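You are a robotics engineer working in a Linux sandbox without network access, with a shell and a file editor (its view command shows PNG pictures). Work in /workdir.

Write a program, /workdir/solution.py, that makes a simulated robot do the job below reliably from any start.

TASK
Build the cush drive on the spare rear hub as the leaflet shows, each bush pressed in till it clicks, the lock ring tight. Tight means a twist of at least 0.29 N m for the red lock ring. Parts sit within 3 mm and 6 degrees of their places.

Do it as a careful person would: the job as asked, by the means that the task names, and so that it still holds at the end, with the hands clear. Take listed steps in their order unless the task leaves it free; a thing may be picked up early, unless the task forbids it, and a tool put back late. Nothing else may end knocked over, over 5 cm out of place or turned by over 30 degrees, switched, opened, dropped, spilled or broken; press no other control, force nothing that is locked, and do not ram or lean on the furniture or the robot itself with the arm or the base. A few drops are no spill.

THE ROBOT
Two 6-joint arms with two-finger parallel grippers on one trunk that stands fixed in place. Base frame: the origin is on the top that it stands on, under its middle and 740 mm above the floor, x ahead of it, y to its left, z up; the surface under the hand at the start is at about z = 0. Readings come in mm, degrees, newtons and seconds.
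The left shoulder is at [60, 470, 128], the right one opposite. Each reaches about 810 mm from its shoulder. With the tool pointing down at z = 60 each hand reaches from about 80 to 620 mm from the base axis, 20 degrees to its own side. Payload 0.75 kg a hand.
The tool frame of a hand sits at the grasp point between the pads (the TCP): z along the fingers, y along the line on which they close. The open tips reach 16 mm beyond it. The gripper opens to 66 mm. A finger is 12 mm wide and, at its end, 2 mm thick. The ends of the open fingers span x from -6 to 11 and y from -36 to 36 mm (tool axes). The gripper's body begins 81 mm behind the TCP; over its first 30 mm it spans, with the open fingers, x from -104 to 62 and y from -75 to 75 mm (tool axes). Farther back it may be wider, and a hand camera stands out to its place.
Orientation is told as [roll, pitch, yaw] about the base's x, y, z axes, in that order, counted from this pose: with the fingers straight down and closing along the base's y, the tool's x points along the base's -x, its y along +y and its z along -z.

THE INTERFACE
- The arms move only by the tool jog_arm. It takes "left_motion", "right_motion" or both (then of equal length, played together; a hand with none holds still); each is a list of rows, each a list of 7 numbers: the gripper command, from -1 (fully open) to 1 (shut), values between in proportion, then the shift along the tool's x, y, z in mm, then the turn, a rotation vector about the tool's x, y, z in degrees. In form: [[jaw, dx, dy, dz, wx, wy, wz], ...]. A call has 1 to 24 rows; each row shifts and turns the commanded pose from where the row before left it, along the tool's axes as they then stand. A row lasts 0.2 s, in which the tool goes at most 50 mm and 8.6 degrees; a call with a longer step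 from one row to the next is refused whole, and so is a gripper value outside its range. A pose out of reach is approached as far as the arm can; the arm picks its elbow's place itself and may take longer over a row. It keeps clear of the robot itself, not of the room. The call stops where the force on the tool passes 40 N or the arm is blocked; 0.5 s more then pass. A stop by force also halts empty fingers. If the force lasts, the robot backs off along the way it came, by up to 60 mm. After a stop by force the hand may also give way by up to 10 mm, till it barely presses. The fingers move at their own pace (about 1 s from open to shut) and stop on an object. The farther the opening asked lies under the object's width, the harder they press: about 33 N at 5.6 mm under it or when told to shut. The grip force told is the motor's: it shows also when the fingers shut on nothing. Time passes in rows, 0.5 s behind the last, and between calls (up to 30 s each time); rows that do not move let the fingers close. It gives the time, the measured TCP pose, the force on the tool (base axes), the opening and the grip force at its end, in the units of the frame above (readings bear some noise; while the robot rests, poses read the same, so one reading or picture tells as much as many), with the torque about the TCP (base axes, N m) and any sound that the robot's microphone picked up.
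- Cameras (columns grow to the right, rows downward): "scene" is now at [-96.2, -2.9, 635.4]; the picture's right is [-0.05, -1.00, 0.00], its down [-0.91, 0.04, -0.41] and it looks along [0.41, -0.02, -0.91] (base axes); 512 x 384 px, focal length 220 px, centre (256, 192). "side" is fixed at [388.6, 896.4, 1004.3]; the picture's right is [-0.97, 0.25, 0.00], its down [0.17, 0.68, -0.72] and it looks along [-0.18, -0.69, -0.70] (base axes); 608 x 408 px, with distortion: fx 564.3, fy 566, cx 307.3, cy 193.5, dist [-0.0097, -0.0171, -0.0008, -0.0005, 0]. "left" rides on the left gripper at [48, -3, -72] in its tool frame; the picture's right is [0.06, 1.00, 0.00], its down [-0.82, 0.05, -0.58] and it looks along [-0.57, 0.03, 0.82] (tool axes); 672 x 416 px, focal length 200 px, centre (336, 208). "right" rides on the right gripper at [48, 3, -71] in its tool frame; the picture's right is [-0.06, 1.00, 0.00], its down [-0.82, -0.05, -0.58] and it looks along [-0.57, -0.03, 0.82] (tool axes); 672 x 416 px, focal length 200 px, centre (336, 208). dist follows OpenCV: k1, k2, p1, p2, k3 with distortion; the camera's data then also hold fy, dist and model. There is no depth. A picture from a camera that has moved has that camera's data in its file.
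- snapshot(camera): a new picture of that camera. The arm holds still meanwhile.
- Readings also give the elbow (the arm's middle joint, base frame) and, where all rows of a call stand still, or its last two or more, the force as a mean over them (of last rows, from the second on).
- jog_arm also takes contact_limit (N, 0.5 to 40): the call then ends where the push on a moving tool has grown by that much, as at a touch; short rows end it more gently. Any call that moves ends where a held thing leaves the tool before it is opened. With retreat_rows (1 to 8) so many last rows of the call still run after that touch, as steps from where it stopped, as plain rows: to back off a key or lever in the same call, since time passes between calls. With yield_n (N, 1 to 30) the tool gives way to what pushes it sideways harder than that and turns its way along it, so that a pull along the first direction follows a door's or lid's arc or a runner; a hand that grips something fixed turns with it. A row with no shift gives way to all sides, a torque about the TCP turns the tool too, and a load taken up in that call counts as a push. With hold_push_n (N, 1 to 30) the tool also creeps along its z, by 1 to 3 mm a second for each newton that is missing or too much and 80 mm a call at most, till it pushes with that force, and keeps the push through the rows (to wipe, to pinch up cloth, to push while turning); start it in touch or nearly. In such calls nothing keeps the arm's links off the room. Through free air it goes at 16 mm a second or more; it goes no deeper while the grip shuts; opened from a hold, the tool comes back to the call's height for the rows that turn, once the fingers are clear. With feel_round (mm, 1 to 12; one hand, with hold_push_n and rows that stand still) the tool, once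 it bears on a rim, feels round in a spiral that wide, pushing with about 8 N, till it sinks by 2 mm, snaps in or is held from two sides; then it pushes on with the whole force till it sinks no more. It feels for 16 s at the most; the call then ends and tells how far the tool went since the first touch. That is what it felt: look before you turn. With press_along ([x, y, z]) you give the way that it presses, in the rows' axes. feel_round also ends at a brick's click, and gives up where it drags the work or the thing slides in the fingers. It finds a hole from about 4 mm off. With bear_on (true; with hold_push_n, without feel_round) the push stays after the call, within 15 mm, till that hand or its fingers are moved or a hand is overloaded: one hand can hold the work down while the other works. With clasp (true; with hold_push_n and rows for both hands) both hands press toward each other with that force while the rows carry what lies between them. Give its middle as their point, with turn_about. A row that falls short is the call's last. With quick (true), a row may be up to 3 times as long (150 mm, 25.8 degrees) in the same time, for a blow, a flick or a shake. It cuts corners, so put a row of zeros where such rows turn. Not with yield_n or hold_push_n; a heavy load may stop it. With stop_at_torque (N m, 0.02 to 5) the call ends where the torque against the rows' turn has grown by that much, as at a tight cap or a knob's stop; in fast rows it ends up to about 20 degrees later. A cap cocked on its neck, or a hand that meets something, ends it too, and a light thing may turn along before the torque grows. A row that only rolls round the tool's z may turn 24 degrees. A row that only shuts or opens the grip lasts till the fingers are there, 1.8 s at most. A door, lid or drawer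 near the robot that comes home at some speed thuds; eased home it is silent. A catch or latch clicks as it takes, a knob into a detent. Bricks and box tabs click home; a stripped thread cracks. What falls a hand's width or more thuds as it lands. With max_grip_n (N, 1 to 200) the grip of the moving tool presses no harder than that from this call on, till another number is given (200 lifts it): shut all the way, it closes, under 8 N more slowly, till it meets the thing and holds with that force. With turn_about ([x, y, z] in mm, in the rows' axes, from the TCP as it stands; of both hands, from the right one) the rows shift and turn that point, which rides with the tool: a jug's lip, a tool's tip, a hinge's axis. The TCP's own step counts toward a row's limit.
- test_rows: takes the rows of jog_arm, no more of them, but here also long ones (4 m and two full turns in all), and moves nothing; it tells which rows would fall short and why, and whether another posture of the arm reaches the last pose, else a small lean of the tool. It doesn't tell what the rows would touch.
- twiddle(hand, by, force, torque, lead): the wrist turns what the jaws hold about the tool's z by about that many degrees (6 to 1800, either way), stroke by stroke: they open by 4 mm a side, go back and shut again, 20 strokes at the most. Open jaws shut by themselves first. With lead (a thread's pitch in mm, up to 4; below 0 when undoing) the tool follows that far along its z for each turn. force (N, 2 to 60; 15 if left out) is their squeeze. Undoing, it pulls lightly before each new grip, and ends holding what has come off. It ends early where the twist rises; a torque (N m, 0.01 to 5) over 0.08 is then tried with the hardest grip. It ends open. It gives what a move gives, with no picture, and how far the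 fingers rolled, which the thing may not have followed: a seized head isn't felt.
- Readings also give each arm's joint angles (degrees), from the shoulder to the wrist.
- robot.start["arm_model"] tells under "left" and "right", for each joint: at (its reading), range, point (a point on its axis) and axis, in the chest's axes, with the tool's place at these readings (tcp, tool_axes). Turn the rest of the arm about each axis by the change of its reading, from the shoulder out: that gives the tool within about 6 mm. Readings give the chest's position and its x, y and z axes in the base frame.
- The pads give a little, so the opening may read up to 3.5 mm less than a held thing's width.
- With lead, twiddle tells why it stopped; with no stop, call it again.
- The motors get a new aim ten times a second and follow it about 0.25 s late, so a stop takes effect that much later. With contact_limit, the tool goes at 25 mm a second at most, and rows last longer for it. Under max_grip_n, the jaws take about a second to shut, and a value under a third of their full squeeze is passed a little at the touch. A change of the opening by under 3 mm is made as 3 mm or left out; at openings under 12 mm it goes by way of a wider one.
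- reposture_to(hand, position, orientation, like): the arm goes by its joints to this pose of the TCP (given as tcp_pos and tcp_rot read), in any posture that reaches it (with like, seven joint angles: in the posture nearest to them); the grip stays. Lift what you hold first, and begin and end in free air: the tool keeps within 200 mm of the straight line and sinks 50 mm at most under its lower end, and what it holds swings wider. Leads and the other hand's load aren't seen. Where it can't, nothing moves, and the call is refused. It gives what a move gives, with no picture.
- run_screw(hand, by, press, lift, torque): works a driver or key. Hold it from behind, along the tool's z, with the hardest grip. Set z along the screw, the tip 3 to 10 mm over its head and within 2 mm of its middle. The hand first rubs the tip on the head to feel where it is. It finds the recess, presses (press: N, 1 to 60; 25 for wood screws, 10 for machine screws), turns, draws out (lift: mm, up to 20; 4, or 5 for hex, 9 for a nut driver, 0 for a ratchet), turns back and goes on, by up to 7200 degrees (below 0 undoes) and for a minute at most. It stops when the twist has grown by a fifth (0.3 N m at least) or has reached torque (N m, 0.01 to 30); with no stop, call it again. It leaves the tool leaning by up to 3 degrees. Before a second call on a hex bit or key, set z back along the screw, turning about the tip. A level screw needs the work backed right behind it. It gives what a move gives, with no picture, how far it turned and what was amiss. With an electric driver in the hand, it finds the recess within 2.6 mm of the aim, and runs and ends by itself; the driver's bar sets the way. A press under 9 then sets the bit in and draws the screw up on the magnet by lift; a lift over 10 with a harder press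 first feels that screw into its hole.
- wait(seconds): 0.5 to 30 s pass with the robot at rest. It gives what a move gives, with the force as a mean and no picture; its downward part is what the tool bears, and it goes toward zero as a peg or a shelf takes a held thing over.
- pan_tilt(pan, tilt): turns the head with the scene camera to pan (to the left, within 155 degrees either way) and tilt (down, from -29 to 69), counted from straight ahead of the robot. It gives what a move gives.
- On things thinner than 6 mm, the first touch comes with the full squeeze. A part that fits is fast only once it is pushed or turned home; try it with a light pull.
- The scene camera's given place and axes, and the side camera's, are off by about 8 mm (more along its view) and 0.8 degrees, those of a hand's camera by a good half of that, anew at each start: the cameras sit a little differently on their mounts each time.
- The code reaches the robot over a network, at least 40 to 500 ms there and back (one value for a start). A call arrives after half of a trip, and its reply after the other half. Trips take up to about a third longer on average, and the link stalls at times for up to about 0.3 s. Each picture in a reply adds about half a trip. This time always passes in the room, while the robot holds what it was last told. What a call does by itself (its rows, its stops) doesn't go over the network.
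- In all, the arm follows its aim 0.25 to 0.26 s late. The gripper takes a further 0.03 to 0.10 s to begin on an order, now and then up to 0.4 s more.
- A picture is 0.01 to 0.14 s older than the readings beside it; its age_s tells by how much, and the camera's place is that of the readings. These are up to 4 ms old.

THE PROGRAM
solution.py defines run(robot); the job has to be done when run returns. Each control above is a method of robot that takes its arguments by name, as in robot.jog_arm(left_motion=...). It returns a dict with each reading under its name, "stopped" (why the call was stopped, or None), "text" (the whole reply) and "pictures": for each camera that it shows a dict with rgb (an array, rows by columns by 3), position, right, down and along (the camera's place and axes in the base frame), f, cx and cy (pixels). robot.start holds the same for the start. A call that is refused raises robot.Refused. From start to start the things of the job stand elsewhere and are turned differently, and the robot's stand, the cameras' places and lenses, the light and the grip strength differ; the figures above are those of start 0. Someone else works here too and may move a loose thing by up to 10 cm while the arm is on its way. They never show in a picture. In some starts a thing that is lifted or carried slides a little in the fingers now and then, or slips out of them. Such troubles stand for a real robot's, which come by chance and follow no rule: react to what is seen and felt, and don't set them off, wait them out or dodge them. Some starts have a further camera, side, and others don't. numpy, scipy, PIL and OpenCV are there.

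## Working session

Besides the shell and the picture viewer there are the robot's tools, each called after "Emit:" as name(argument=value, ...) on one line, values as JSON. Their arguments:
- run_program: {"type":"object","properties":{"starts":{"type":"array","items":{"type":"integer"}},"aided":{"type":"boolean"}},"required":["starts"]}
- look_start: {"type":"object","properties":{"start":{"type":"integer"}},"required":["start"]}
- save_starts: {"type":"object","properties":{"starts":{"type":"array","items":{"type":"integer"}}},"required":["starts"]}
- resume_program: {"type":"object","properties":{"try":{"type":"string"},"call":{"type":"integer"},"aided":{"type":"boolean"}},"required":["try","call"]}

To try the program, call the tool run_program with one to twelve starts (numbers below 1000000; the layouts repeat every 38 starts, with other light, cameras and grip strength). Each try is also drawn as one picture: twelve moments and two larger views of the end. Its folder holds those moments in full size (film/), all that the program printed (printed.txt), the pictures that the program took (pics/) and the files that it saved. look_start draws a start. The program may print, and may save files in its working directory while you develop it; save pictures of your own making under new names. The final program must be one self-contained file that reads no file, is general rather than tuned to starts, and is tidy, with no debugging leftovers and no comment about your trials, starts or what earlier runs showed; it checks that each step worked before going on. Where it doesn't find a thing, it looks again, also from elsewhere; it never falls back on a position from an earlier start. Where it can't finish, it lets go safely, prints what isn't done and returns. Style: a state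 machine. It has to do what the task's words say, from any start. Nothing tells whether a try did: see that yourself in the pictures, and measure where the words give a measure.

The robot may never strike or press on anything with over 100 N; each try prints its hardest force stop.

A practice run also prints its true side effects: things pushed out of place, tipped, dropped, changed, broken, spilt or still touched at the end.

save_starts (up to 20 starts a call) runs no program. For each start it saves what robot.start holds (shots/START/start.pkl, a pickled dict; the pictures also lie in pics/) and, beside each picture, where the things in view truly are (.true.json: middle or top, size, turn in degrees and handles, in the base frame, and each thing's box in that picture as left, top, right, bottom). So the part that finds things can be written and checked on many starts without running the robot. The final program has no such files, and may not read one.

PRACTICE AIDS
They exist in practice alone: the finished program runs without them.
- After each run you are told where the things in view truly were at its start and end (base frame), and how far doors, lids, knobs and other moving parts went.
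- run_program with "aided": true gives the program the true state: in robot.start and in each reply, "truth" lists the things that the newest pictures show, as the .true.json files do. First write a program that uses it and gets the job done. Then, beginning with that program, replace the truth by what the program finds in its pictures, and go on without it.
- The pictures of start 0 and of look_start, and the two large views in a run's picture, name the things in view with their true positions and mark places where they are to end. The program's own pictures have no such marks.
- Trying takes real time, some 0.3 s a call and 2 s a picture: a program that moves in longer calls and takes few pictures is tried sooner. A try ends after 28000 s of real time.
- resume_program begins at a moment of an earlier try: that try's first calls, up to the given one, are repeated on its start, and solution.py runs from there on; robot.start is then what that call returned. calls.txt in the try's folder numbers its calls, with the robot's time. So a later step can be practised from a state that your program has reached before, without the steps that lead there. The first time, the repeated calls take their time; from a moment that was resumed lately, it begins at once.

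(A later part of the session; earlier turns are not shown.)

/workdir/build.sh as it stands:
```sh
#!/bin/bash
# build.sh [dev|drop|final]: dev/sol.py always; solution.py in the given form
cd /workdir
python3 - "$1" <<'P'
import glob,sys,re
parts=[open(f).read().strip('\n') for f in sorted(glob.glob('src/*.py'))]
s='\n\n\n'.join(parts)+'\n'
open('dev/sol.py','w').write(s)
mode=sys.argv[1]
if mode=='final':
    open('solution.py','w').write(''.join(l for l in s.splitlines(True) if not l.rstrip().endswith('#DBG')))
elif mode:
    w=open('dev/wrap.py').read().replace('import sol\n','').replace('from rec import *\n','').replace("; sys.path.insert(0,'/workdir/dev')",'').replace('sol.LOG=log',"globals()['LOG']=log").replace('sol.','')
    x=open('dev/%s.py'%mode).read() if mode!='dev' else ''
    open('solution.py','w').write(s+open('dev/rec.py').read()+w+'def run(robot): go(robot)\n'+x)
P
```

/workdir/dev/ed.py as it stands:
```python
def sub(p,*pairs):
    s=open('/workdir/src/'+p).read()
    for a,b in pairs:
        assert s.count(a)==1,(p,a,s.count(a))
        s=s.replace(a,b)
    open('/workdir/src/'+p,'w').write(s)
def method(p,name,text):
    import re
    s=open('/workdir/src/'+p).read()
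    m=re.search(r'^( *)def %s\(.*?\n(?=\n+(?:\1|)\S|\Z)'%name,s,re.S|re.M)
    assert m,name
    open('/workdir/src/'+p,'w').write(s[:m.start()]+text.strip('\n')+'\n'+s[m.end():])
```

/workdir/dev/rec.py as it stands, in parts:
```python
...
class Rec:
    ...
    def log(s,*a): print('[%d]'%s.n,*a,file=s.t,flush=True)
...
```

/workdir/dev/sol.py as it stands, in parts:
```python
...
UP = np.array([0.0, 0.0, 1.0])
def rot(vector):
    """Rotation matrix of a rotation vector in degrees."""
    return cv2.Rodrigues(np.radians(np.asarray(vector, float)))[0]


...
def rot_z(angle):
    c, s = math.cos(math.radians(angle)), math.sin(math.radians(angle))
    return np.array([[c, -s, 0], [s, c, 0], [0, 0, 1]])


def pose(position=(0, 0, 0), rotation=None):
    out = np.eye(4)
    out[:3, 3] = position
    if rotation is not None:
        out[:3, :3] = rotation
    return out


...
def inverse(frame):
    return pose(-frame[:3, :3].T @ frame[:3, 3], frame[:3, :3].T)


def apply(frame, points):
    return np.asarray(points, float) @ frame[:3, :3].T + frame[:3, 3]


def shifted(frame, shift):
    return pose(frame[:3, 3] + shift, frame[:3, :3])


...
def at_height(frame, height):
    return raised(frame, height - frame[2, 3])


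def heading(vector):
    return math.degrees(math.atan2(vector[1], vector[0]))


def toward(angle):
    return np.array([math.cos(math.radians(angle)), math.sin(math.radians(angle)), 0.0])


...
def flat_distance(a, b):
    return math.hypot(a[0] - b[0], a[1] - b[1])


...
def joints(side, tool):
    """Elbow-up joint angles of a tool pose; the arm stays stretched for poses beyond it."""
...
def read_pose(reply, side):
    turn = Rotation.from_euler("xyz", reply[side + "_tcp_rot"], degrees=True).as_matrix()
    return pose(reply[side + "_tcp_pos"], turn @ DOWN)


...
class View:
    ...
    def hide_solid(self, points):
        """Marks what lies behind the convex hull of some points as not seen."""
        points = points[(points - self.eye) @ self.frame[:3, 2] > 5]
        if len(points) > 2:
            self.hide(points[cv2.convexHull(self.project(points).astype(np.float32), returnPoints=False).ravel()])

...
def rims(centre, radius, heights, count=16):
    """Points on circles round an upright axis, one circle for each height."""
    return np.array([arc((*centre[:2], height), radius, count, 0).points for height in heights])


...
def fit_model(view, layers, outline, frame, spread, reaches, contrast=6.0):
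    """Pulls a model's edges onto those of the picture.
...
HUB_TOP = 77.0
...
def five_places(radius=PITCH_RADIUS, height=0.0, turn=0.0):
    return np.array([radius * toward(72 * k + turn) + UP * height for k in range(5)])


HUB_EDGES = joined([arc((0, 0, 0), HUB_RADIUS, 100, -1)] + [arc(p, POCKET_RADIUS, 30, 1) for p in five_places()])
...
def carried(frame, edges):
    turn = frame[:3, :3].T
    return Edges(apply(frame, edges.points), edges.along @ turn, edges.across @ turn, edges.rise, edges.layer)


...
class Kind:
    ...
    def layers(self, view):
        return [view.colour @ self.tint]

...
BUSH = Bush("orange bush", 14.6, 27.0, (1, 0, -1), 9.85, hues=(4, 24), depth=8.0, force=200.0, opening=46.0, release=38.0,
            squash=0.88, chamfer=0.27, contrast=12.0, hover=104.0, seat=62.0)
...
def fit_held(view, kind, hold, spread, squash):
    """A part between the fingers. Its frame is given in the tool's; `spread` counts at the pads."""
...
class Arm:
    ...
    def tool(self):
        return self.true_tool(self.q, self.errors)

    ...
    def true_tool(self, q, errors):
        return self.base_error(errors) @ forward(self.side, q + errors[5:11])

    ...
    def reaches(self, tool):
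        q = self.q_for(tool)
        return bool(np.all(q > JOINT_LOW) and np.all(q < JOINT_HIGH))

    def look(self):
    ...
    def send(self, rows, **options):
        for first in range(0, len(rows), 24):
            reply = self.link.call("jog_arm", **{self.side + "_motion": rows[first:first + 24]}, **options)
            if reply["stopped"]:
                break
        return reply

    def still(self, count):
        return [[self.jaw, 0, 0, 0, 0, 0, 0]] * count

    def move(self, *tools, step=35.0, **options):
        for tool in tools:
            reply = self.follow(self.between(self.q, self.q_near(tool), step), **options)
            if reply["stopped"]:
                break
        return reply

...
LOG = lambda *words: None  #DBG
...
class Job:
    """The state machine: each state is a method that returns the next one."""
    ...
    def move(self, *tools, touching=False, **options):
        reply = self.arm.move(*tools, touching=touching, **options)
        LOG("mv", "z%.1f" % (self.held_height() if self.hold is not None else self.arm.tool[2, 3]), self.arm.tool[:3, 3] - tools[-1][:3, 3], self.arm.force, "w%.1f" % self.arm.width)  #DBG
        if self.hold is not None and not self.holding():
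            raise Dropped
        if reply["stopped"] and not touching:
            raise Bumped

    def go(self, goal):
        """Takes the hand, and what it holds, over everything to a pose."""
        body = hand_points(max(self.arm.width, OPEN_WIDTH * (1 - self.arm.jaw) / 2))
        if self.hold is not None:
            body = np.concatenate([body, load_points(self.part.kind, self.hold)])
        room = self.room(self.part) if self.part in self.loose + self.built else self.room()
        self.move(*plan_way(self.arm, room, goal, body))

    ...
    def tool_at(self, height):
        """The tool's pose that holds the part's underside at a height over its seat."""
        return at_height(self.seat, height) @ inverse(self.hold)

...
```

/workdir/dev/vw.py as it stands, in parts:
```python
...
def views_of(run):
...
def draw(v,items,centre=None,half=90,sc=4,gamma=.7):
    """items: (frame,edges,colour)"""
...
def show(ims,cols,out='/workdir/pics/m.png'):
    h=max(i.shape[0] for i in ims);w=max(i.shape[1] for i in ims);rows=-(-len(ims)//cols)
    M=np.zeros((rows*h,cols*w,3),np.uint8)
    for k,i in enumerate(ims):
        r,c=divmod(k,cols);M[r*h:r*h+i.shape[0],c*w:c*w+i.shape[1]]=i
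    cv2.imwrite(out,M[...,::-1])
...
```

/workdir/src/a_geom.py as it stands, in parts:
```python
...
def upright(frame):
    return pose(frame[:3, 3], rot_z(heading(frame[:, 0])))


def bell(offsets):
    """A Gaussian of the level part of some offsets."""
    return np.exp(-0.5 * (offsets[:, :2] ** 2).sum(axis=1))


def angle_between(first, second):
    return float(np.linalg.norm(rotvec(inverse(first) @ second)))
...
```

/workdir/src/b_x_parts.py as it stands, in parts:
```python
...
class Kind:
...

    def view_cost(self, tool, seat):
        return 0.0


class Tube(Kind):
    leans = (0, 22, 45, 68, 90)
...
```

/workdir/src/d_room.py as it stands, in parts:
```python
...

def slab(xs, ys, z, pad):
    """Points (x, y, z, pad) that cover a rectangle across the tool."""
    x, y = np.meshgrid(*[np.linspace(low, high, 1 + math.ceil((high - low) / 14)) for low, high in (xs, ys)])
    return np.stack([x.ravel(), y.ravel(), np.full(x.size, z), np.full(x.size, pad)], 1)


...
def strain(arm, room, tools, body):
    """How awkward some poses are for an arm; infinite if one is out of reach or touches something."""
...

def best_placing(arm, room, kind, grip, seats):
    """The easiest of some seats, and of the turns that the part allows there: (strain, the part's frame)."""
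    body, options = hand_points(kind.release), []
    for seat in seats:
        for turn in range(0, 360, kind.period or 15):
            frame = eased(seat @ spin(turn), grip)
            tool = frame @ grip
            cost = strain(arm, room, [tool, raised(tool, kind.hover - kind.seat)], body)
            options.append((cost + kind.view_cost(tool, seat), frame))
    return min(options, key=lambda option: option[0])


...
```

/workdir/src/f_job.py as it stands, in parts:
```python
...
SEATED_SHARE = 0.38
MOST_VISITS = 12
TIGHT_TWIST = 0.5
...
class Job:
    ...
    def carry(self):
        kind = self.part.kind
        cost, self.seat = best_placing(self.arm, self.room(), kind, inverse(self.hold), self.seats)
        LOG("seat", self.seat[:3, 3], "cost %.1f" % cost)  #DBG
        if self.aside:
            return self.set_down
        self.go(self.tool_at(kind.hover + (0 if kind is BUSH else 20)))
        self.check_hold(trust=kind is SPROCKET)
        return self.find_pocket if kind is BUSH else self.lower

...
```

View /workdir/pics/m.png

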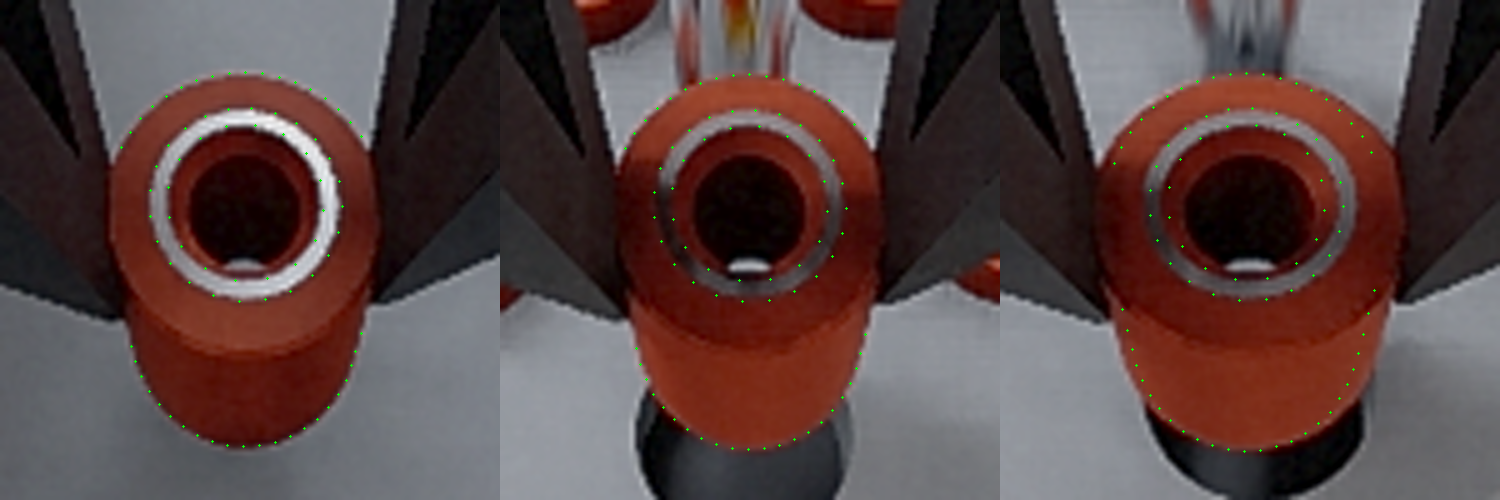

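```bash
cd /workdir/dev && export OMP_NUM_THREADS=1 && cat > t56.py <<'E'
from vw import *
import re
V,hub,C=views_of('031_start20');C=[c for c in C if c[0]!='cal'];ims=[]
for l in open('/workdir/runs/031_start20/log.txt'):
    m=re.match(r'\[(\d+)\] dip \[',l)
    if not m: continue
    n=int(m.group(1));v=V[n+2];a=v.arm;ax=rot_z(heading(v.tool[:,0]))
    T=a.true_tool(joints(a.side,read_pose(C[n][2],a.side)),a.errors)
    P=apply(hub,five_places());K=P[np.argmin(np.linalg.norm(P-T[:3,3],axis=1))]
    hold=inverse(v.tool)@pose(apply(v.tool,[1,0,34]),ax)
    g=fit_held(v,BUSH,hold,[5,1,5,.7,6,1e-3],1.0)
    w=copy.copy(v);w.hide_solid(apply(v.tool@g.frame,np.concatenate(rims((0,0),16,(0,27)))));w.hidden=w.hidden|(cv2.dilate(np.uint8(BUSH.layers(v)[0]>40),np.ones((5,5)))>0)
    w.hide_solid(np.concatenate(rims(hub[:3,3],10,(77,100,143))))
    F=pose(K,hub[:3,:3]);E=carried(inverse(F)@hub,HUB_EDGES)
    f=fit_model(w,[w.grey],lambda e:E,F,[3,3,2,.5,.5,.5],(5,3,2,2));d=f.frame[:3,3]-K
    print(n,np.round(g.frame[:3,3],1),'%.2f'%g.share,'lean',np.round((T@g.frame)[:3,2]@ax*57,1)[:2],'pocket',np.round(d@ax,1),'bush',np.round(((T@g.frame)[:3,3]-K)@ax,1),'rel',np.round(((T@g.frame)[:3,3]-K-d)@ax,1)[:2])
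E
python3 t56.py
```

```text
222 [ 1.1 -0.1 34.4] 0.99 lean [-1.4 -0.9] pocket [ 0.1 -0.4 -0.1] bush [1.9 2.8 0.3] rel [1.8 3.2]
228 [ 0.7  0.2 34.1] 0.98 lean [ 0.2 -0.1] pocket [ 0.4 -0.5 -0.5] bush [-1.5 -1.3  0.2] rel [-1.9 -0.8]
234 [ 0.7  0.2 34. ] 0.96 lean [ 0.1 -0. ] pocket [ 0.4 -0.1 -0.6] bush [-1.  -0.   0.5] rel [-1.4  0.1]
240 [ 1.3 -0.1 33.9] 0.96 lean [-1.2 -0.7] pocket [ 0.1 -0.2 -0.1] bush [ 1.4  1.  -0.1] rel [1.3 1.2]
246 [ 0.5 -0.1 33.7] 0.97 lean [ 0.6 -0.7] pocket [ 0.1 -0.4 -0.8] bush [-0.1  0.1 -0.3] rel [-0.2  0.5]
252 [ 0.5 -0.2 33.6] 0.97 lean [ 0.6 -0.9] pocket [ 0.4 -0.4 -0.9] bush [ 1.   0.9 -0.2] rel [0.6 1.2]
258 [ 0.6 -0.1 33.5] 0.96 lean [ 0.6 -0.8] pocket [ 0.2 -0.2 -0.8] bush [ 0.1 -0.2 -0.1] rel [-0.1 -0.1]
264 [ 0.6 -0.1 33.4] 0.96 lean [ 0.8 -0.8] pocket [ 0.4 -0.5 -0.7] bush [-1.8  0.1  0.6] rel [-2.1  0.6]
272 [ 0.4 -0.  33.5] 0.97 lean [ 0.  -1.5] pocket [ 0.3 -0.6 -0.3] bush [-1.3  4.4  0.3] rel [-1.5  5. ]
278 [ 0.4  0.  33.4] 0.97 lean [ 0.2 -1.1] pocket [ 0.2 -0.4 -0.1] bush [-0.4  3.   0.3] rel [-0.5  3.3]
284 [ 0.4  0.  33.4] 0.99 lean [ 0.4 -1.1] pocket [ 0.3 -0.3 -0.4] bush [0.2 1.2 0. ] rel [-0.1  1.6]
290 [ 0.5 -0.  33.2] 1.00 lean [-0.1 -1.2] pocket [ 0.2 -0.2 -0.3] bush [ 1.1  1.  -0.1] rel [0.9 1.2]
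296 [ 0.4  0.4 33.1] 0.97 lean [ 0.3 -0. ] pocket [ 0.3 -0.3 -0.5] bush [-1.7 -0.4 -0.1] rel [-2.  -0.1]
302 [ 0.5  0.3 32.9] 1.00 lean [ 0.6 -0.6] pocket [ 0.2 -0.5 -0.7] bush [-0.4  1.9  0.1] rel [-0.6  2.3]
308 [ 0.3  0.4 33.2] 0.97 lean [ 0.3 -0.1] pocket [ 0.2 -0.2 -0.4] bush [-1.6  1.5  0.1] rel [-1.8  1.7]
314 [ 0.4  0.4 33.1] 0.97 lean [-0.3  0.3] pocket [-0.1 -0.2 -0.1] bush [ 1.   0.4 -7. ] rel [1.2 0.5]
320 [ 0.4  0.3 33. ] 0.97 lean [ 0.4 -0.5] pocket [ 0.1 -0.4 -0.6] bush [-0.9  1.5 -0.2] rel [-1.1  1.9]
326 [ 0.5  0.3 32.9] 0.97 lean [ 0.4 -0.3] pocket [ 0.  -0.1 -0.7] bush [ 0.3 -0.1 -0.5] rel [ 0.3 -0. ]
332 [ 0.5  0.3 33. ] 0.97 lean [-0.  -0.3] pocket [ 0.1 -0.3 -0.7] bush [ 0.3  1.5 -0. ] rel [0.2 1.8]
338 [ 0.6  0.2 32.7] 1.00 lean [ 0.9 -1. ] pocket [ 0.5 -0.2 -0.7] bush [1.2 1.3 0.4] rel [0.7 1.5]
344 [ 0.5  0.3 32.8] 0.97 lean [ 0.5 -0.7] pocket [ 0.3 -0.2 -0.5] bush [-1.4  0.   0.5] rel [-1.7  0.2]
350 [ 0.5  0.3 32.8] 0.96 lean [ 0.4 -0.5] pocket [ 0.6 -0.6 -0.6] bush [ 0.6  0.  -0.3] rel [0.1 0.6]
356 [ 0.5  0.3 32.8] 0.97 lean [-0.1 -0.2] pocket [ 0.4 -0.2 -0.5] bush [ 1.1  0.  -1.6] rel [0.7 0.3]
362 [ 0.5  0.2 32.7] 1.00 lean [ 0.5 -0.6] pocket [ 0.2 -0.4 -0.4] bush [-1.   1.5 -0. ] rel [-1.1  1.9]
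370 [ 0.4  0.3 33. ] 0.97 lean [ 0.1 -0.3] pocket [ 0.2 -0.3  0. ] bush [-0.   2.8  1. ] rel [-0.3  3.1]
376 [ 0.5  0.3 32.7] 0.97 lean [ 0.4 -0.6] pocket [ 0.2 -0.3 -0.4] bush [ 0.   0.9 -0.1] rel [-0.2  1.2]
382 [ 0.5  0.3 32.7] 0.97 lean [ 0.5 -0.5] pocket [ 0.4 -0.1 -0.5] bush [0.3 1.  0. ] rel [-0.   1.1]
388 [ 0.4  0.2 32.8] 0.97 lean [ 0.2 -0.8] pocket [ 0.1 -0.3 -0.8] bush [-0.5  1.3  0.4] rel [-0.6  1.6]
394 [ 0.7  0.2 32.5] 0.99 lean [-0.3 -0.5] pocket [-0.  -0.2  0.3] bush [2.2 2.3 0.1] rel [2.2 2.6]
400 [ 0.6  0.1 32.6] 0.97 lean [ 0.3 -0.4] pocket [ 0.  -0.3 -0.8] bush [-0.3 -0.4  0. ] rel [-0.4 -0.1]
406 [ 0.7  0.1 32.5] 0.96 lean [ 0.2 -0.5] pocket [ 0.1 -0.4 -0.7] bush [ 1.7 -0.4 -3.4] rel [ 1.6 -0. ]
412 [ 0.8  0.3 32.4] 0.97 lean [ 0.1 -0.3] pocket [ 0.3 -0.4 -0.7] bush [ 0.9 -1.8  0.2] rel [ 0.6 -1.4]
418 [ 0.8  0.3 32.4] 0.96 lean [0.7 0. ] pocket [ 0.2 -0.3 -0.8] bush [-0.7 -1.5  0.3] rel [-0.9 -1.2]
424 [ 0.8  0.2 32.4] 0.97 lean [ 0.5 -0.3] pocket [ 0.2 -0.5 -0.7] bush [0.6 0.5 0.1] rel [0.4 1. ]
430 [ 0.7  0.2 32.4] 0.97 lean [ 0.1 -0.1] pocket [ 0.3 -0.3 -0.4] bush [ 0.8 -0.8 -6.4] rel [ 0.5 -0.5]
```

```bash
cd /workdir/dev && grep -h "sits orange" ../runs/029_start20/log.txt | tail -3; cat > peck.py <<'E'
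def find_pocket(self):
    self.link.clicked=False
    if len(self.built)<4:
        for height in (92, 85, 81): self.move(self.tool_at(height))
        return self.press_in
    arm=self.arm
    for height in (92, 85,84): self.move(self.tool_at(height))
    arm.send(arm.still(8))
    for x in (0,0.5,1,1.5,2,2.5,-0.5)*2:
        self.hold=fit_held(arm.look(),BUSH,self.hold,[5,1,5,.7,6,1e-3],1.0).frame
        ax=rot_z(heading(arm.tool[:,0]));aim=ax[:,0]*x
        for k in range(5):
            for height in (92, 86, 82): self.move(shifted(self.tool_at(height),aim))
            if flat_distance((arm.tool@self.hold)[:3,3],self.seat[:3,3]+aim)<0.6: break
        b=((arm.tool@self.hold)[:3,3]-self.seat[:3,3])@ax
        self.move(shifted(self.tool_at(73),aim),touching=True,step=3)
        arm.look()
        LOG('dip',x,k,b,((arm.tool@self.hold)[:3,3]-self.seat[:3,3])@ax,arm.force,arm.width)
        self.move(self.tool_at(100))
Job.find_pocket=find_pocket
def run(robot): go(robot,('029_start20',218))
E
../build.sh peck
```

```text
[190] sits orange bush [0.74 0.13 1.43] lean 0.8 share 0.85 78
[386] sits orange bush [-0.14 -1.36  2.62] lean 0.6 share 0.92 85
[405] sits orange bush [-0.05 -1.18  1.21] lean 0.4 share 0.85 78
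```

Emit:
resume_program(try="029_start20", call=218, aided=true)

```text
start 20: the program ran to its end; ended at 474 s after 192 calls; force stops 0; side effects: cd bush3 is still touched; picture: runs/033_start20/film.png
truly, at the start (base frame, mm): blue inner spacer middle [44.0, 224.0, 6.0], turned -7.0 degrees; five-pin drive flange middle [374.0, 326.0, 24.0], turned -154.0 degrees; quick-change sprocket middle [374.0, -154.0, 23.0], turned -91.0 degrees; black axle collar middle [152.0, -223.0, 10.0], turned -160.0 degrees; orange cush bush middle [256.0, 222.0, 14.0], turned -14.0 degrees; orange cush bush middle [390.0, 185.0, 14.0], turned -126.0 degrees; orange cush bush middle [167.0, 33.0, 14.0], turned 72.0 degrees; orange cush bush middle [435.0, 70.0, 14.0], turned 40.0 degrees; orange cush bush middle [186.0, 241.0, 14.0], turned -147.0 degrees; red lock ring middle [111.0, -97.0, 7.0], turned -130.0 degrees; awning hub grease tin middle [502.0, -443.0, 34.0], turned -94.0 degrees; steel drip pan middle [447.0, -434.0, 10.0], turned -94.0 degrees; awning contact spray can middle [622.0, -447.0, 107.0], turned -94.0 degrees; steel drip pan middle [515.0, 523.0, 10.0], turned -94.0 degrees; awning chain lube can middle [690.0, 511.0, 107.0], turned -94.0 degrees
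truly, at the end (base frame, mm): blue inner spacer middle [44.0, 224.0, 6.0], turned -7.0 degrees; five-pin drive flange middle [374.0, 326.0, 24.0], turned -154.0 degrees; quick-change sprocket middle [374.0, -154.0, 23.0], turned -91.0 degrees; black axle collar middle [152.0, -223.0, 10.0], turned -160.0 degrees; orange cush bush middle [304.0, 101.0, 76.0], turned -76.0 degrees; orange cush bush middle [248.0, 34.0, 76.0], turned -62.0 degrees; orange cush bush middle [298.0, 13.0, 117.0], turned -7.0 degrees; orange cush bush middle [333.0, 55.0, 76.0], turned -92.0 degrees; orange cush bush middle [251.0, 88.0, 76.0], turned -141.0 degrees; red lock ring middle [111.0, -97.0, 7.0], turned -130.0 degrees; black sprocket rest middle [374.0, -154.0, 10.0], turned -101.0 degrees; cush drive leaflet middle [631.0, 39.0, 133.0], turned -98.0 degrees; steel drip pan middle [515.0, 523.0, 10.0], turned -94.0 degrees; awning chain lube can middle [690.0, 511.0, 107.0], turned -94.0 degrees
```

```bash
cd /workdir && ./lg 033_start20 | sed -n '/find_pocket 4/,$p' | grep -E "dip|SLID|>>|Error" | cut -c1-170
```

```text
[237] dip 0 3 [0.42 0.24 22.22] [-1.48 -1.44 15.21] [4.4 7.4 16.9] 26.9
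[250] dip 0.5 2 [0.57 0.55 21.5] [0.09 0. 15.79] [1.1 4.7 14.1] 26.9
[257] dip 1 0 [1.35 -0.14 18.78] [0.9 1.14 15.14] [2.4 6.7 14.9] 26.9
[267] dip 1.5 1 [1.86 0.04 16.69] [1.1 -0.74 14.44] [7.3 14.4 1.8] 26.9
[274] dip 2 0 [1.72 0.21 24.67] [0.88 -0.31 10.53] [1. 1.9 2.3] 26.9
[290] dip 2.5 3 [2.3 -0.38 20.23] [1.03 -1.01 14.49] [5.1 8.2 14.2] 26.9
[309] dip -0.5 4 [-1.28 0.06 18.36] [-0.5 1.17 15.06] [2.2 5.1 15.1] 26.9
[319] dip 0 1 [-0.26 0.48 19.17] [-0.19 1.04 14.7] [2. 6.5 15.3] 26.9
[338] dip 0.5 4 [0.23 0.05 19.7] [0.93 -1.42 6.35] [1.1 3.1 3.7] 26.9
[357] dip 1 4 [1.02 -0.64 19.66] [0.58 -0.12 14.44] [2.4 5.4 15.2] 26.9
[376] dip 1.5 4 [0.99 0.26 19.32] [0.71 0.16 11.02] [5.1 13.6 1.5] 26.9
[386] dip 2 1 [1.66 0.12 18.93] [2.47 0.24 15.09] [-0.7 0.9 6.3] 26.9
[393] dip 2.5 0 [2.49 -0.05 20.67] [1.71 -0.55 14.07] [3.3 7.8 16.5] 26.9
[409] dip -0.5 3 [-0.64 -0.1 18.13] [-0.72 0.02 14.91] [0.7 2.5 16.1] 26.9
```

```bash
cd /workdir/dev && export OMP_NUM_THREADS=1 && cat > t55.py <<'E'
from vw import *
V,hub,C=views_of('033_start20');ims=[]
for n in (250,357,393,338):
    v=V[n];ax=rot_z(heading(v.tool[:,0]))
    hold=inverse(v.tool)@pose(apply(v.tool,[1,0,33.7]),ax)
    g=fit_held(v,BUSH,hold,[5,1,5,.7,6,1e-3],1.0)
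    F=v.tool@g.frame
    ims.append(draw(v,[(hub,HUB_EDGES,(0,255,0))],apply(F,[8,0,8]),62,3))
show(ims,4)
E
python3 t55.py
```

```text
(no output)
```

View /workdir/pics/m.png

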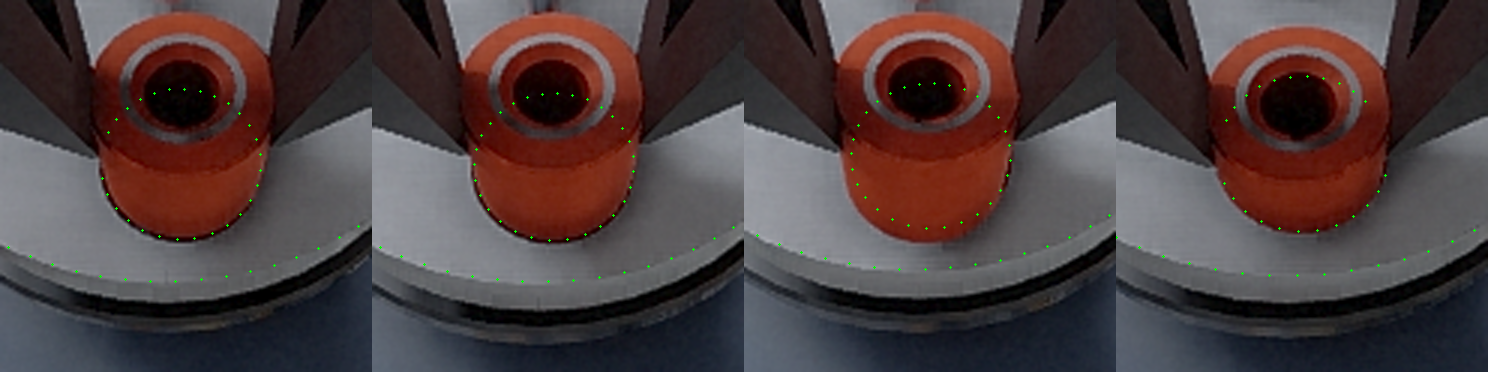

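```bash
cd /workdir/dev && cat > peck.py <<'E'
def find_pocket(self):
    self.link.clicked=False
    if len(self.built)<4:
        for height in (92, 85, 81): self.move(self.tool_at(height))
        return self.press_in
    arm=self.arm
    for height in (92, 85,84): self.move(self.tool_at(height))
    arm.send(arm.still(8));self.move(self.tool_at(100))
    for way,x,y in ((0,0,0),(0,0,1),(0,0,-1),(0,1.5,0),(0,-1,0),(0,0,0),(90,0,0),(90,1,0),(90,-1,0),(-90,0,0),(-90,1,0),(-90,0,1)):
        self.hold=fit_held(arm.look(),BUSH,self.hold,[5,1,5,.7,6,1e-3],1.0).frame
        ax=rot_z(heading(arm.tool[:,0]));aim=ax@[x,y,0];d=ax@toward(way)
        def F(angle,depth,back):
            edge=at_height(self.seat,HUB_TOP)[:3,3]+BUSH.radius*d
            return pose(edge+aim-back*d-depth*UP,rot(angle*np.cross(UP,d)))@pose(-edge)@self.tool_at(HUB_TOP)
        o=[]
        for a,dep,b in ((12,-14,2),(12,-5,2),(12,5,1.5),(12,8,-2),(6,9,-2),(0,11,-1)):
            self.move(F(a,dep,b),touching=dep>0,step=5 if dep>0 else 35)
            if dep>-6: o.append(np.round((apply(arm.tool@self.hold,(self.seat[:3,:3].T@d)*BUSH.radius)-BUSH.radius*d-self.seat[:3,3]-15*UP)@ax,1))
        LOG('dip',way,x,y,*o,arm.force,self.hold[:3,3])
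        if self.link.clicked: break
        self.move(self.tool_at(100))
Job.find_pocket=find_pocket
def run(robot): go(robot,('029_start20',218))
E
../build.sh peck
```

```text
(no output)
```

Emit:
resume_program(try="029_start20", call=218)

```text
start 20: the program ran to its end; ended at 411 s after 101 calls; force stops 0; side effects: cd bush3 is still touched; picture: runs/034_start20/film.png
truly, at the start (base frame, mm): blue inner spacer middle [44.0, 224.0, 6.0], turned -7.0 degrees; five-pin drive flange middle [374.0, 326.0, 24.0], turned -154.0 degrees; quick-change sprocket middle [374.0, -154.0, 23.0], turned -91.0 degrees; black axle collar middle [152.0, -223.0, 10.0], turned -160.0 degrees; orange cush bush middle [256.0, 222.0, 14.0], turned -14.0 degrees; orange cush bush middle [390.0, 185.0, 14.0], turned -126.0 degrees; orange cush bush middle [167.0, 33.0, 14.0], turned 72.0 degrees; orange cush bush middle [435.0, 70.0, 14.0], turned 40.0 degrees; orange cush bush middle [186.0, 241.0, 14.0], turned -147.0 degrees; red lock ring middle [111.0, -97.0, 7.0], turned -130.0 degrees; awning hub grease tin middle [502.0, -443.0, 34.0], turned -94.0 degrees; steel drip pan middle [447.0, -434.0, 10.0], turned -94.0 degrees; awning contact spray can middle [622.0, -447.0, 107.0], turned -94.0 degrees; steel drip pan middle [515.0, 523.0, 10.0], turned -94.0 degrees; awning chain lube can middle [690.0, 511.0, 107.0], turned -94.0 degrees
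truly, at the end (base frame, mm): blue inner spacer middle [44.0, 224.0, 6.0], turned -7.0 degrees; five-pin drive flange middle [374.0, 326.0, 24.0], turned -154.0 degrees; quick-change sprocket middle [374.0, -154.0, 23.0], turned -91.0 degrees; black axle collar middle [152.0, -223.0, 10.0], turned -160.0 degrees; orange cush bush middle [304.0, 101.0, 76.0], turned -76.0 degrees; orange cush bush middle [248.0, 34.0, 76.0], turned -62.0 degrees; orange cush bush middle [296.0, 12.0, 111.0], turned -8.0 degrees; orange cush bush middle [333.0, 55.0, 76.0], turned -92.0 degrees; orange cush bush middle [251.0, 88.0, 76.0], turned -141.0 degrees; red lock ring middle [111.0, -97.0, 7.0], turned -130.0 degrees; black sprocket rest middle [374.0, -154.0, 10.0], turned -101.0 degrees; cush drive leaflet middle [631.0, 39.0, 133.0], turned -98.0 degrees; steel drip pan middle [515.0, 523.0, 10.0], turned -94.0 degrees; awning chain lube can middle [690.0, 511.0, 107.0], turned -94.0 degrees
```

```bash
cd /workdir && ./lg 034_start20 | sed -n '/find_pocket 4/,$p' | grep -E "dip|SLID|>>|Error" | cut -c1-190
```

```text
[230] dip 0 0 0 [-2. -1. 1.4] [-1.7 -1. -3.7] [0.3 -0.6 -4.2] [1. -0.8 -7.6] [1.7 -0.7 -10.3] [-4.7 -11.6 -2.8] [1.14 0. 34.46]
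[238] dip 0 0 1 [-5.1 -0.5 1.9] [-3.4 0.1 -3.5] [0.4 0.9 -4.1] [0.8 -0.5 -9.3] [1.9 -0.4 -11.9] [-5.3 -10.6 -2.9] [0.86 -0.12 34.4]
[246] dip 0 0 -1 [-4.6 -3.8 3.] [-1.6 -1.3 -4.] [0.6 -0.2 -4.9] [1.2 -0.5 -6.] [1.7 -0.8 -12.5] [-5.6 -12.1 -2.6] [0.8 -0.08 34.46]
[254] dip 0 1.5 0 [-0.8 -0.7 6.2] [-0.3 -0.3 -4.6] [0.3 -0.6 -6.9] [1.4 -0.7 -5.6] [1.9 -0.7 -10.9] [-4.7 -10.8 -1.6] [0.72 -0.04 34.39]
[262] dip 0 -1 0 [-4.1 0.9 2.9] [-3.5 0.2 -3.4] [-0.2 0.5 -4.] [0.7 -0.6 -9.4] [1.6 -0.8 -13.5] [-5.1 -12.7 -3.3] [0.29 -0.19 34.35]
[270] dip 0 0 0 [-0.6 -0.9 2.8] [0.2 -1. -4.] [1.2 -0.4 -5.7] [2.2 -0.7 -7.7] [2.2 -0.2 -11.1] [-6.6 -14.8 -1.8] [-0.21 -0.19 35.01]
[278] dip 90 0 0 [-4.9 1.1 6.3] [-3.1 0.8 -0.6] [-5.1 1.8 0.] [-5.3 2. -0.3] [-5. 1.9 0.4] [6.4 14.4 7.6] [-1.85 -0.28 34.82]
[286] dip 90 1 0 [-0.7 1.1 1.1] [-1.6 -1.2 2.7] [-0.8 0.9 -0.4] [-1.1 1. -0.1] [-1. 0.1 0.2] [7.3 16.2 3.8] [-1.31 -0.25 34.49]
[294] dip 90 -1 0 [-4.3 -0.6 5.4] [-3.9 0.1 -0.3] [-4.2 0.4 -0.4] [-5. 1.1 0.3] [-4.4 0.7 0.9] [7.8 16.8 6.5] [-1.48 -0.3 34.34]
[302] dip -90 0 0 [1.5 2.9 2.2] [0.5 2.6 -3.7] [0.7 0. -4.6] [1.5 -0. -7.] [0.7 -0.4 -12.9] [-6.7 -14.3 -3.1] [-1.45 -0.35 34.33]
[310] dip -90 1 0 [2.3 3.8 9.6] [0.8 0.4 -6.7] [0.4 0.6 -7.4] [1.4 0.2 -7.2] [1.5 -0.6 -13.5] [-6. -13.3 -3.] [-1.46 -0.38 34.3]
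[318] dip -90 0 1 [-0.6 4. 2.2] [0.6 3.9 -4.] [0.3 2. -4.3] [0.1 0.6 -1.7] [0.4 0.8 -0.8] [-6.2 -13.3 6.1] [-1.47 -0.34 34.31]
```

```bash
cd /workdir/dev && python3 - <<'E'
from ed import *
method('f_job.py','find_pocket','''
    def enter_pocket(self):
        """Dips the bush's edge into the pocket at a lean, lays it against the rim and sets it upright."""
        self.link.clicked, grip = False, inverse(self.hold)
        angle = next((angle for angle in (ENTRY_LEAN, 8, 4) if self.arm.reaches(leant(self.seat, grip, angle))), 0)
        for _ in range(3):
            self.move(*[leant(self.seat, grip, angle, depth, angle / 6) for depth in (-14, -5)])
            self.move(leant(self.seat, grip, angle, 5, angle / 8), touching=True, step=5)
            LOG("dip", angle, self.arm.tool[:3, 3] - leant(self.seat, grip, angle)[:3, 3], self.arm.force, self.arm.width)  #DBG
            if self.arm.tool[2, 3] < leant(self.seat, grip, angle, 1.5)[2, 3]:
                break
        for share, depth, back in ((1, 8, -2), (0.5, 9, -2), (0, 11, -1)):
            self.move(leant(self.seat, grip, share * angle, depth, back), touching=True, step=5)
        return self.press_in
''')
sub('f_job.py',("self.find_pocket if","self.enter_pocket if"),("MOST_VISITS = 12","MOST_VISITS = 30"))
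sub('a_geom.py',('''def bell(offsets):
    """A Gaussian of the level part of some offsets."""
    return np.exp(-0.5 * (offsets[:, :2] ** 2).sum(axis=1))


''',''))
sub('d_room.py',('''def best_placing(''','''def leant(seat, grip, angle, depth=0.0, back=0.0):
    """The tool's pose that leans a bush to the camera, its low edge `depth` below and `back` from the pocket's rim."""
    way, rim = toward(heading((seat @ grip)[:, 0])), at_height(seat, HUB_TOP)
    edge = rim[:3, 3] + BUSH.radius * way
    return pose(edge - back * way - depth * UP, rot(angle * np.cross(UP, way))) @ pose(-edge) @ rim @ grip


def best_placing('''),
('''            options.append((cost + kind.view_cost(tool, seat), frame))
''','''            if kind is BUSH and seat[2, 3] > 0 and cost < math.inf:
                axle_in_view = 1 - tool[:2, 0] @ seat[:2, 0]
                cost += 2 * axle_in_view + min(strain(arm, room, [leant(frame, grip, ENTRY_LEAN)], body), 25)
            options.append((cost, frame))
'''),
('''def slab(''','''ENTRY_LEAN = 12.0


def slab('''))
sub('b_x_parts.py',('''
    def view_cost(self, tool, seat):
        return 0.0
''',''),('''
    def view_cost(self, tool, seat):
        """A pocket's x axis points away from the axle, which should not stand before the camera."""
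        return 2 * (1 - tool[:2, 0] @ seat[:2, 0])
''',''))
E
../build.sh dev; export OMP_NUM_THREADS=1; cat t37.py | head -40; time python3 t37.py | tail -32 | cut -c1-200
```

```text
from st import start
from ds import *
exec(open('/workdir/dev/t36.py').read().split('for k in STARTS')[0])
class RB: Refused=Exception
for k in range(28):
    s,T=start(k);P=parts_of(T);v=View(s['pictures']['scene']);hub,_=spot_hub(v);room=Room(hub,spot_leaflet(v,hub),[]);L=[];Survey(v,room).update(L)
    d=diff(L,P)
    r=RB();r.start=s;j=Job(r);j.hub=hub;j.leaflet=room.leaflet;j.loose=P;j.use=lambda a:setattr(j,'arm',a);out=[]
    import sol
    sol.LOG=lambda *a:out.append('%s%s:%s'%(a[3],a[4][5:],a[5] and a[5][0][0]+str(a[5][1]))) if a[0]=='plan' else None
    t=time.time()
    while len(j.built)<10:
        j.choose();c,F=best_placing(j.arm,j.room(),j.part.kind,j.grip,j.seats);j.part.frame=F
        if not j.aside: j.loose.remove(j.part);j.built.append(j.part)
    print(k,*(d if d[1] or d[2] else ''),*out,'%.0fs'%(time.time()-t))
0 5.3:l0 5.7:l0 5.4:r0 12.7:l0 5.9:r0 7.1:l0 1.2:l0 10.8:r0 9.4:r10 11.2:r0 1s
1 5.1:l0 5.8:l0 14.1:l10 21.3:l18 20.1:r26 13.0:l10 4.9:r0 10.2:r0 3.1:r0 12.4:l10 1s
2 5.3:l0 5.7:l0 12.9:l0 19.0:l18 6.1:r0 8.1:r0 5.8:l10 10.8:r0 11.6:r0 11.3:r10 1s
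3 5.4:l0 5.7:l0 10.7:l0 18.2:l18 5.6:r0 11.5:l0 5.9:l10 10.6:r0 15.3:r18 6.0:r0 1s
4 n11 err 9 [] [('black collar', array([583., 275.]))] 6.0:l0 6.1:l0 5.2:r0 18.2:r18 13.3:r10 15.6:l10 10.4:l18 10.1:r0 3.0:r0 7.6:r0 1s
5 n10 err 17 ['black collar'] [('black collar', array([ 315., -395.]))] 5.3:r0 5.4:l0 5.6:l0 5.9:r0 12.8:r10 13.6:l10 9.2:l10 10.1:r0 3.3:r0 5.9:r0 1s
6 5.2:l0 5.7:l0 5.4:r0 6.3:r0 11.6:r0 8.5:l0 5.4:l10 10.9:r0 6.9:r0 6.9:r0 1s
7 5.1:l0 5.9:l0 6.7:l0 11.4:r10 18.4:l18 7.0:l0 1.9:l0 10.8:r0 8.4:r10 11.3:r10 1s
8 n9 err 17 ['orange bush'] [] 9.6:l10 5.9:l0 6.7:l0 8.2:l0 13.0:l10 7.0:l0 0.1:l0 11.1:r0 13.0:r18 20.7:r26 1s
9 5.6:l0 5.8:l0 7.1:l0 5.6:r0 12.6:r10 8.2:l0 5.4:l10 10.8:r0 4.7:r0 6.9:r0 1s
10 n11 err 15 ['black collar'] [('black collar', array([ 296., -384.])), ('black collar', array([534., 307.]))] 5.4:l0 5.5:l0 18.3:l18 20.1:l18 5.8:r0 12.9:r10 7.4:l10 10.1:r0 19.9:r10 6.0:r0 1s
11 5.3:l0 6.1:l0 6.9:l0 5.6:r0 19.6:r18 7.0:l0 0.3:l0 10.8:r0 8.3:r10 6.0:l0 1s
12 n10 err 19 ['red lock ring'] [('red lock ring', array([ 236., -317.]))] 9.6:l0 5.7:l0 5.4:r0 7.5:l0 6.0:r0 7.1:l0 0.7:l0 10.8:r0 7.1:r0 10.6:r0 1s
13 5.4:l0 5.6:l0 6.9:l0 7.0:l0 11.7:r10 7.1:l0 0.1:l0 10.7:r0 8.4:r10 11.4:r10 1s
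14 5.8:l0 5.9:r0 6.4:l0 6.0:r0 12.9:r10 7.9:r0 10.0:l18 9.7:r0 3.0:r0 5.9:r0 1s
15 5.3:l0 5.7:l0 6.9:l0 5.5:r0 7.3:l0 7.0:l0 0.1:l0 10.8:r0 8.8:r10 10.3:l0 1s
16 5.0:l0 6.1:l0 6.7:l0 8.1:l0 12.8:r10 6.9:l0 0.3:l0 10.9:r0 5.7:l0 15.4:r18 1s
17 8.6:l0 8.9:l0 12.6:r10 5.9:r0 7.4:r0 16.9:l18 11.5:l18 10.1:r0 3.2:r0 7.7:r0 1s
18 10.0:l10 10.6:l10 5.3:r0 14.0:r10 9.1:r0 18.0:l18 13.8:l26 9.9:r0 5.7:r0 6.5:r0 1s
19 5.2:l0 6.5:l0 9.1:r0 17.9:l10 7.6:r0 11.2:l0 5.9:l10 10.6:r0 5.6:r0 6.4:r0 1s
20 5.1:l0 5.9:l0 6.8:l0 7.2:l0 11.7:l0 7.0:l0 0.3:l0 11.3:r0 4.8:l0 15.7:r18 1s
21 10.9:l10 5.6:l0 8.6:l0 7.5:l0 16.5:r10 7.3:l0 0.2:l0 10.7:r0 8.3:r10 11.4:r10 1s
22 5.3:l0 5.9:l0 7.2:l0 5.6:r0 15.0:r10 7.1:l0 1.8:l0 10.9:r0 4.8:r0 8.2:r0 1s
23 5.4:l0 5.6:l0 7.9:l0 8.8:l0 8.3:r0 7.6:l0 3.8:l0 10.2:r0 6.8:r0 12.6:r10 1s
24 n9 err 17 ['orange bush'] [] 5.2:l0 5.8:l0 7.3:l0 5.7:r0 10.8:r0 8.3:l0 4.5:l0 10.9:r0 5.5:r0 24.0:r18 1s
25 5.4:l0 5.5:l0 8.4:l0 9.3:l0 5.6:r0 7.1:r0 4.2:l0 10.2:r0 4.5:r0 22.5:r26 1s
26 n10 err 19 ['drive flange', 'orange bush', 'orange bush', 'orange bush', 'red lock ring'] [('red lock ring', array([493., 105.])), ('orange bush', array([358., 401.])), ('orange bush', array([411.,
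27 5.5:l0 5.0:r0 5.5:l0 7.7:l0 11.1:r10 7.2:l0 2.1:l0 10.9:r0 9.3:r10 11.2:r10 1s
real	0m47.947s
user	0m45.820s
sys	0m1.299s
```

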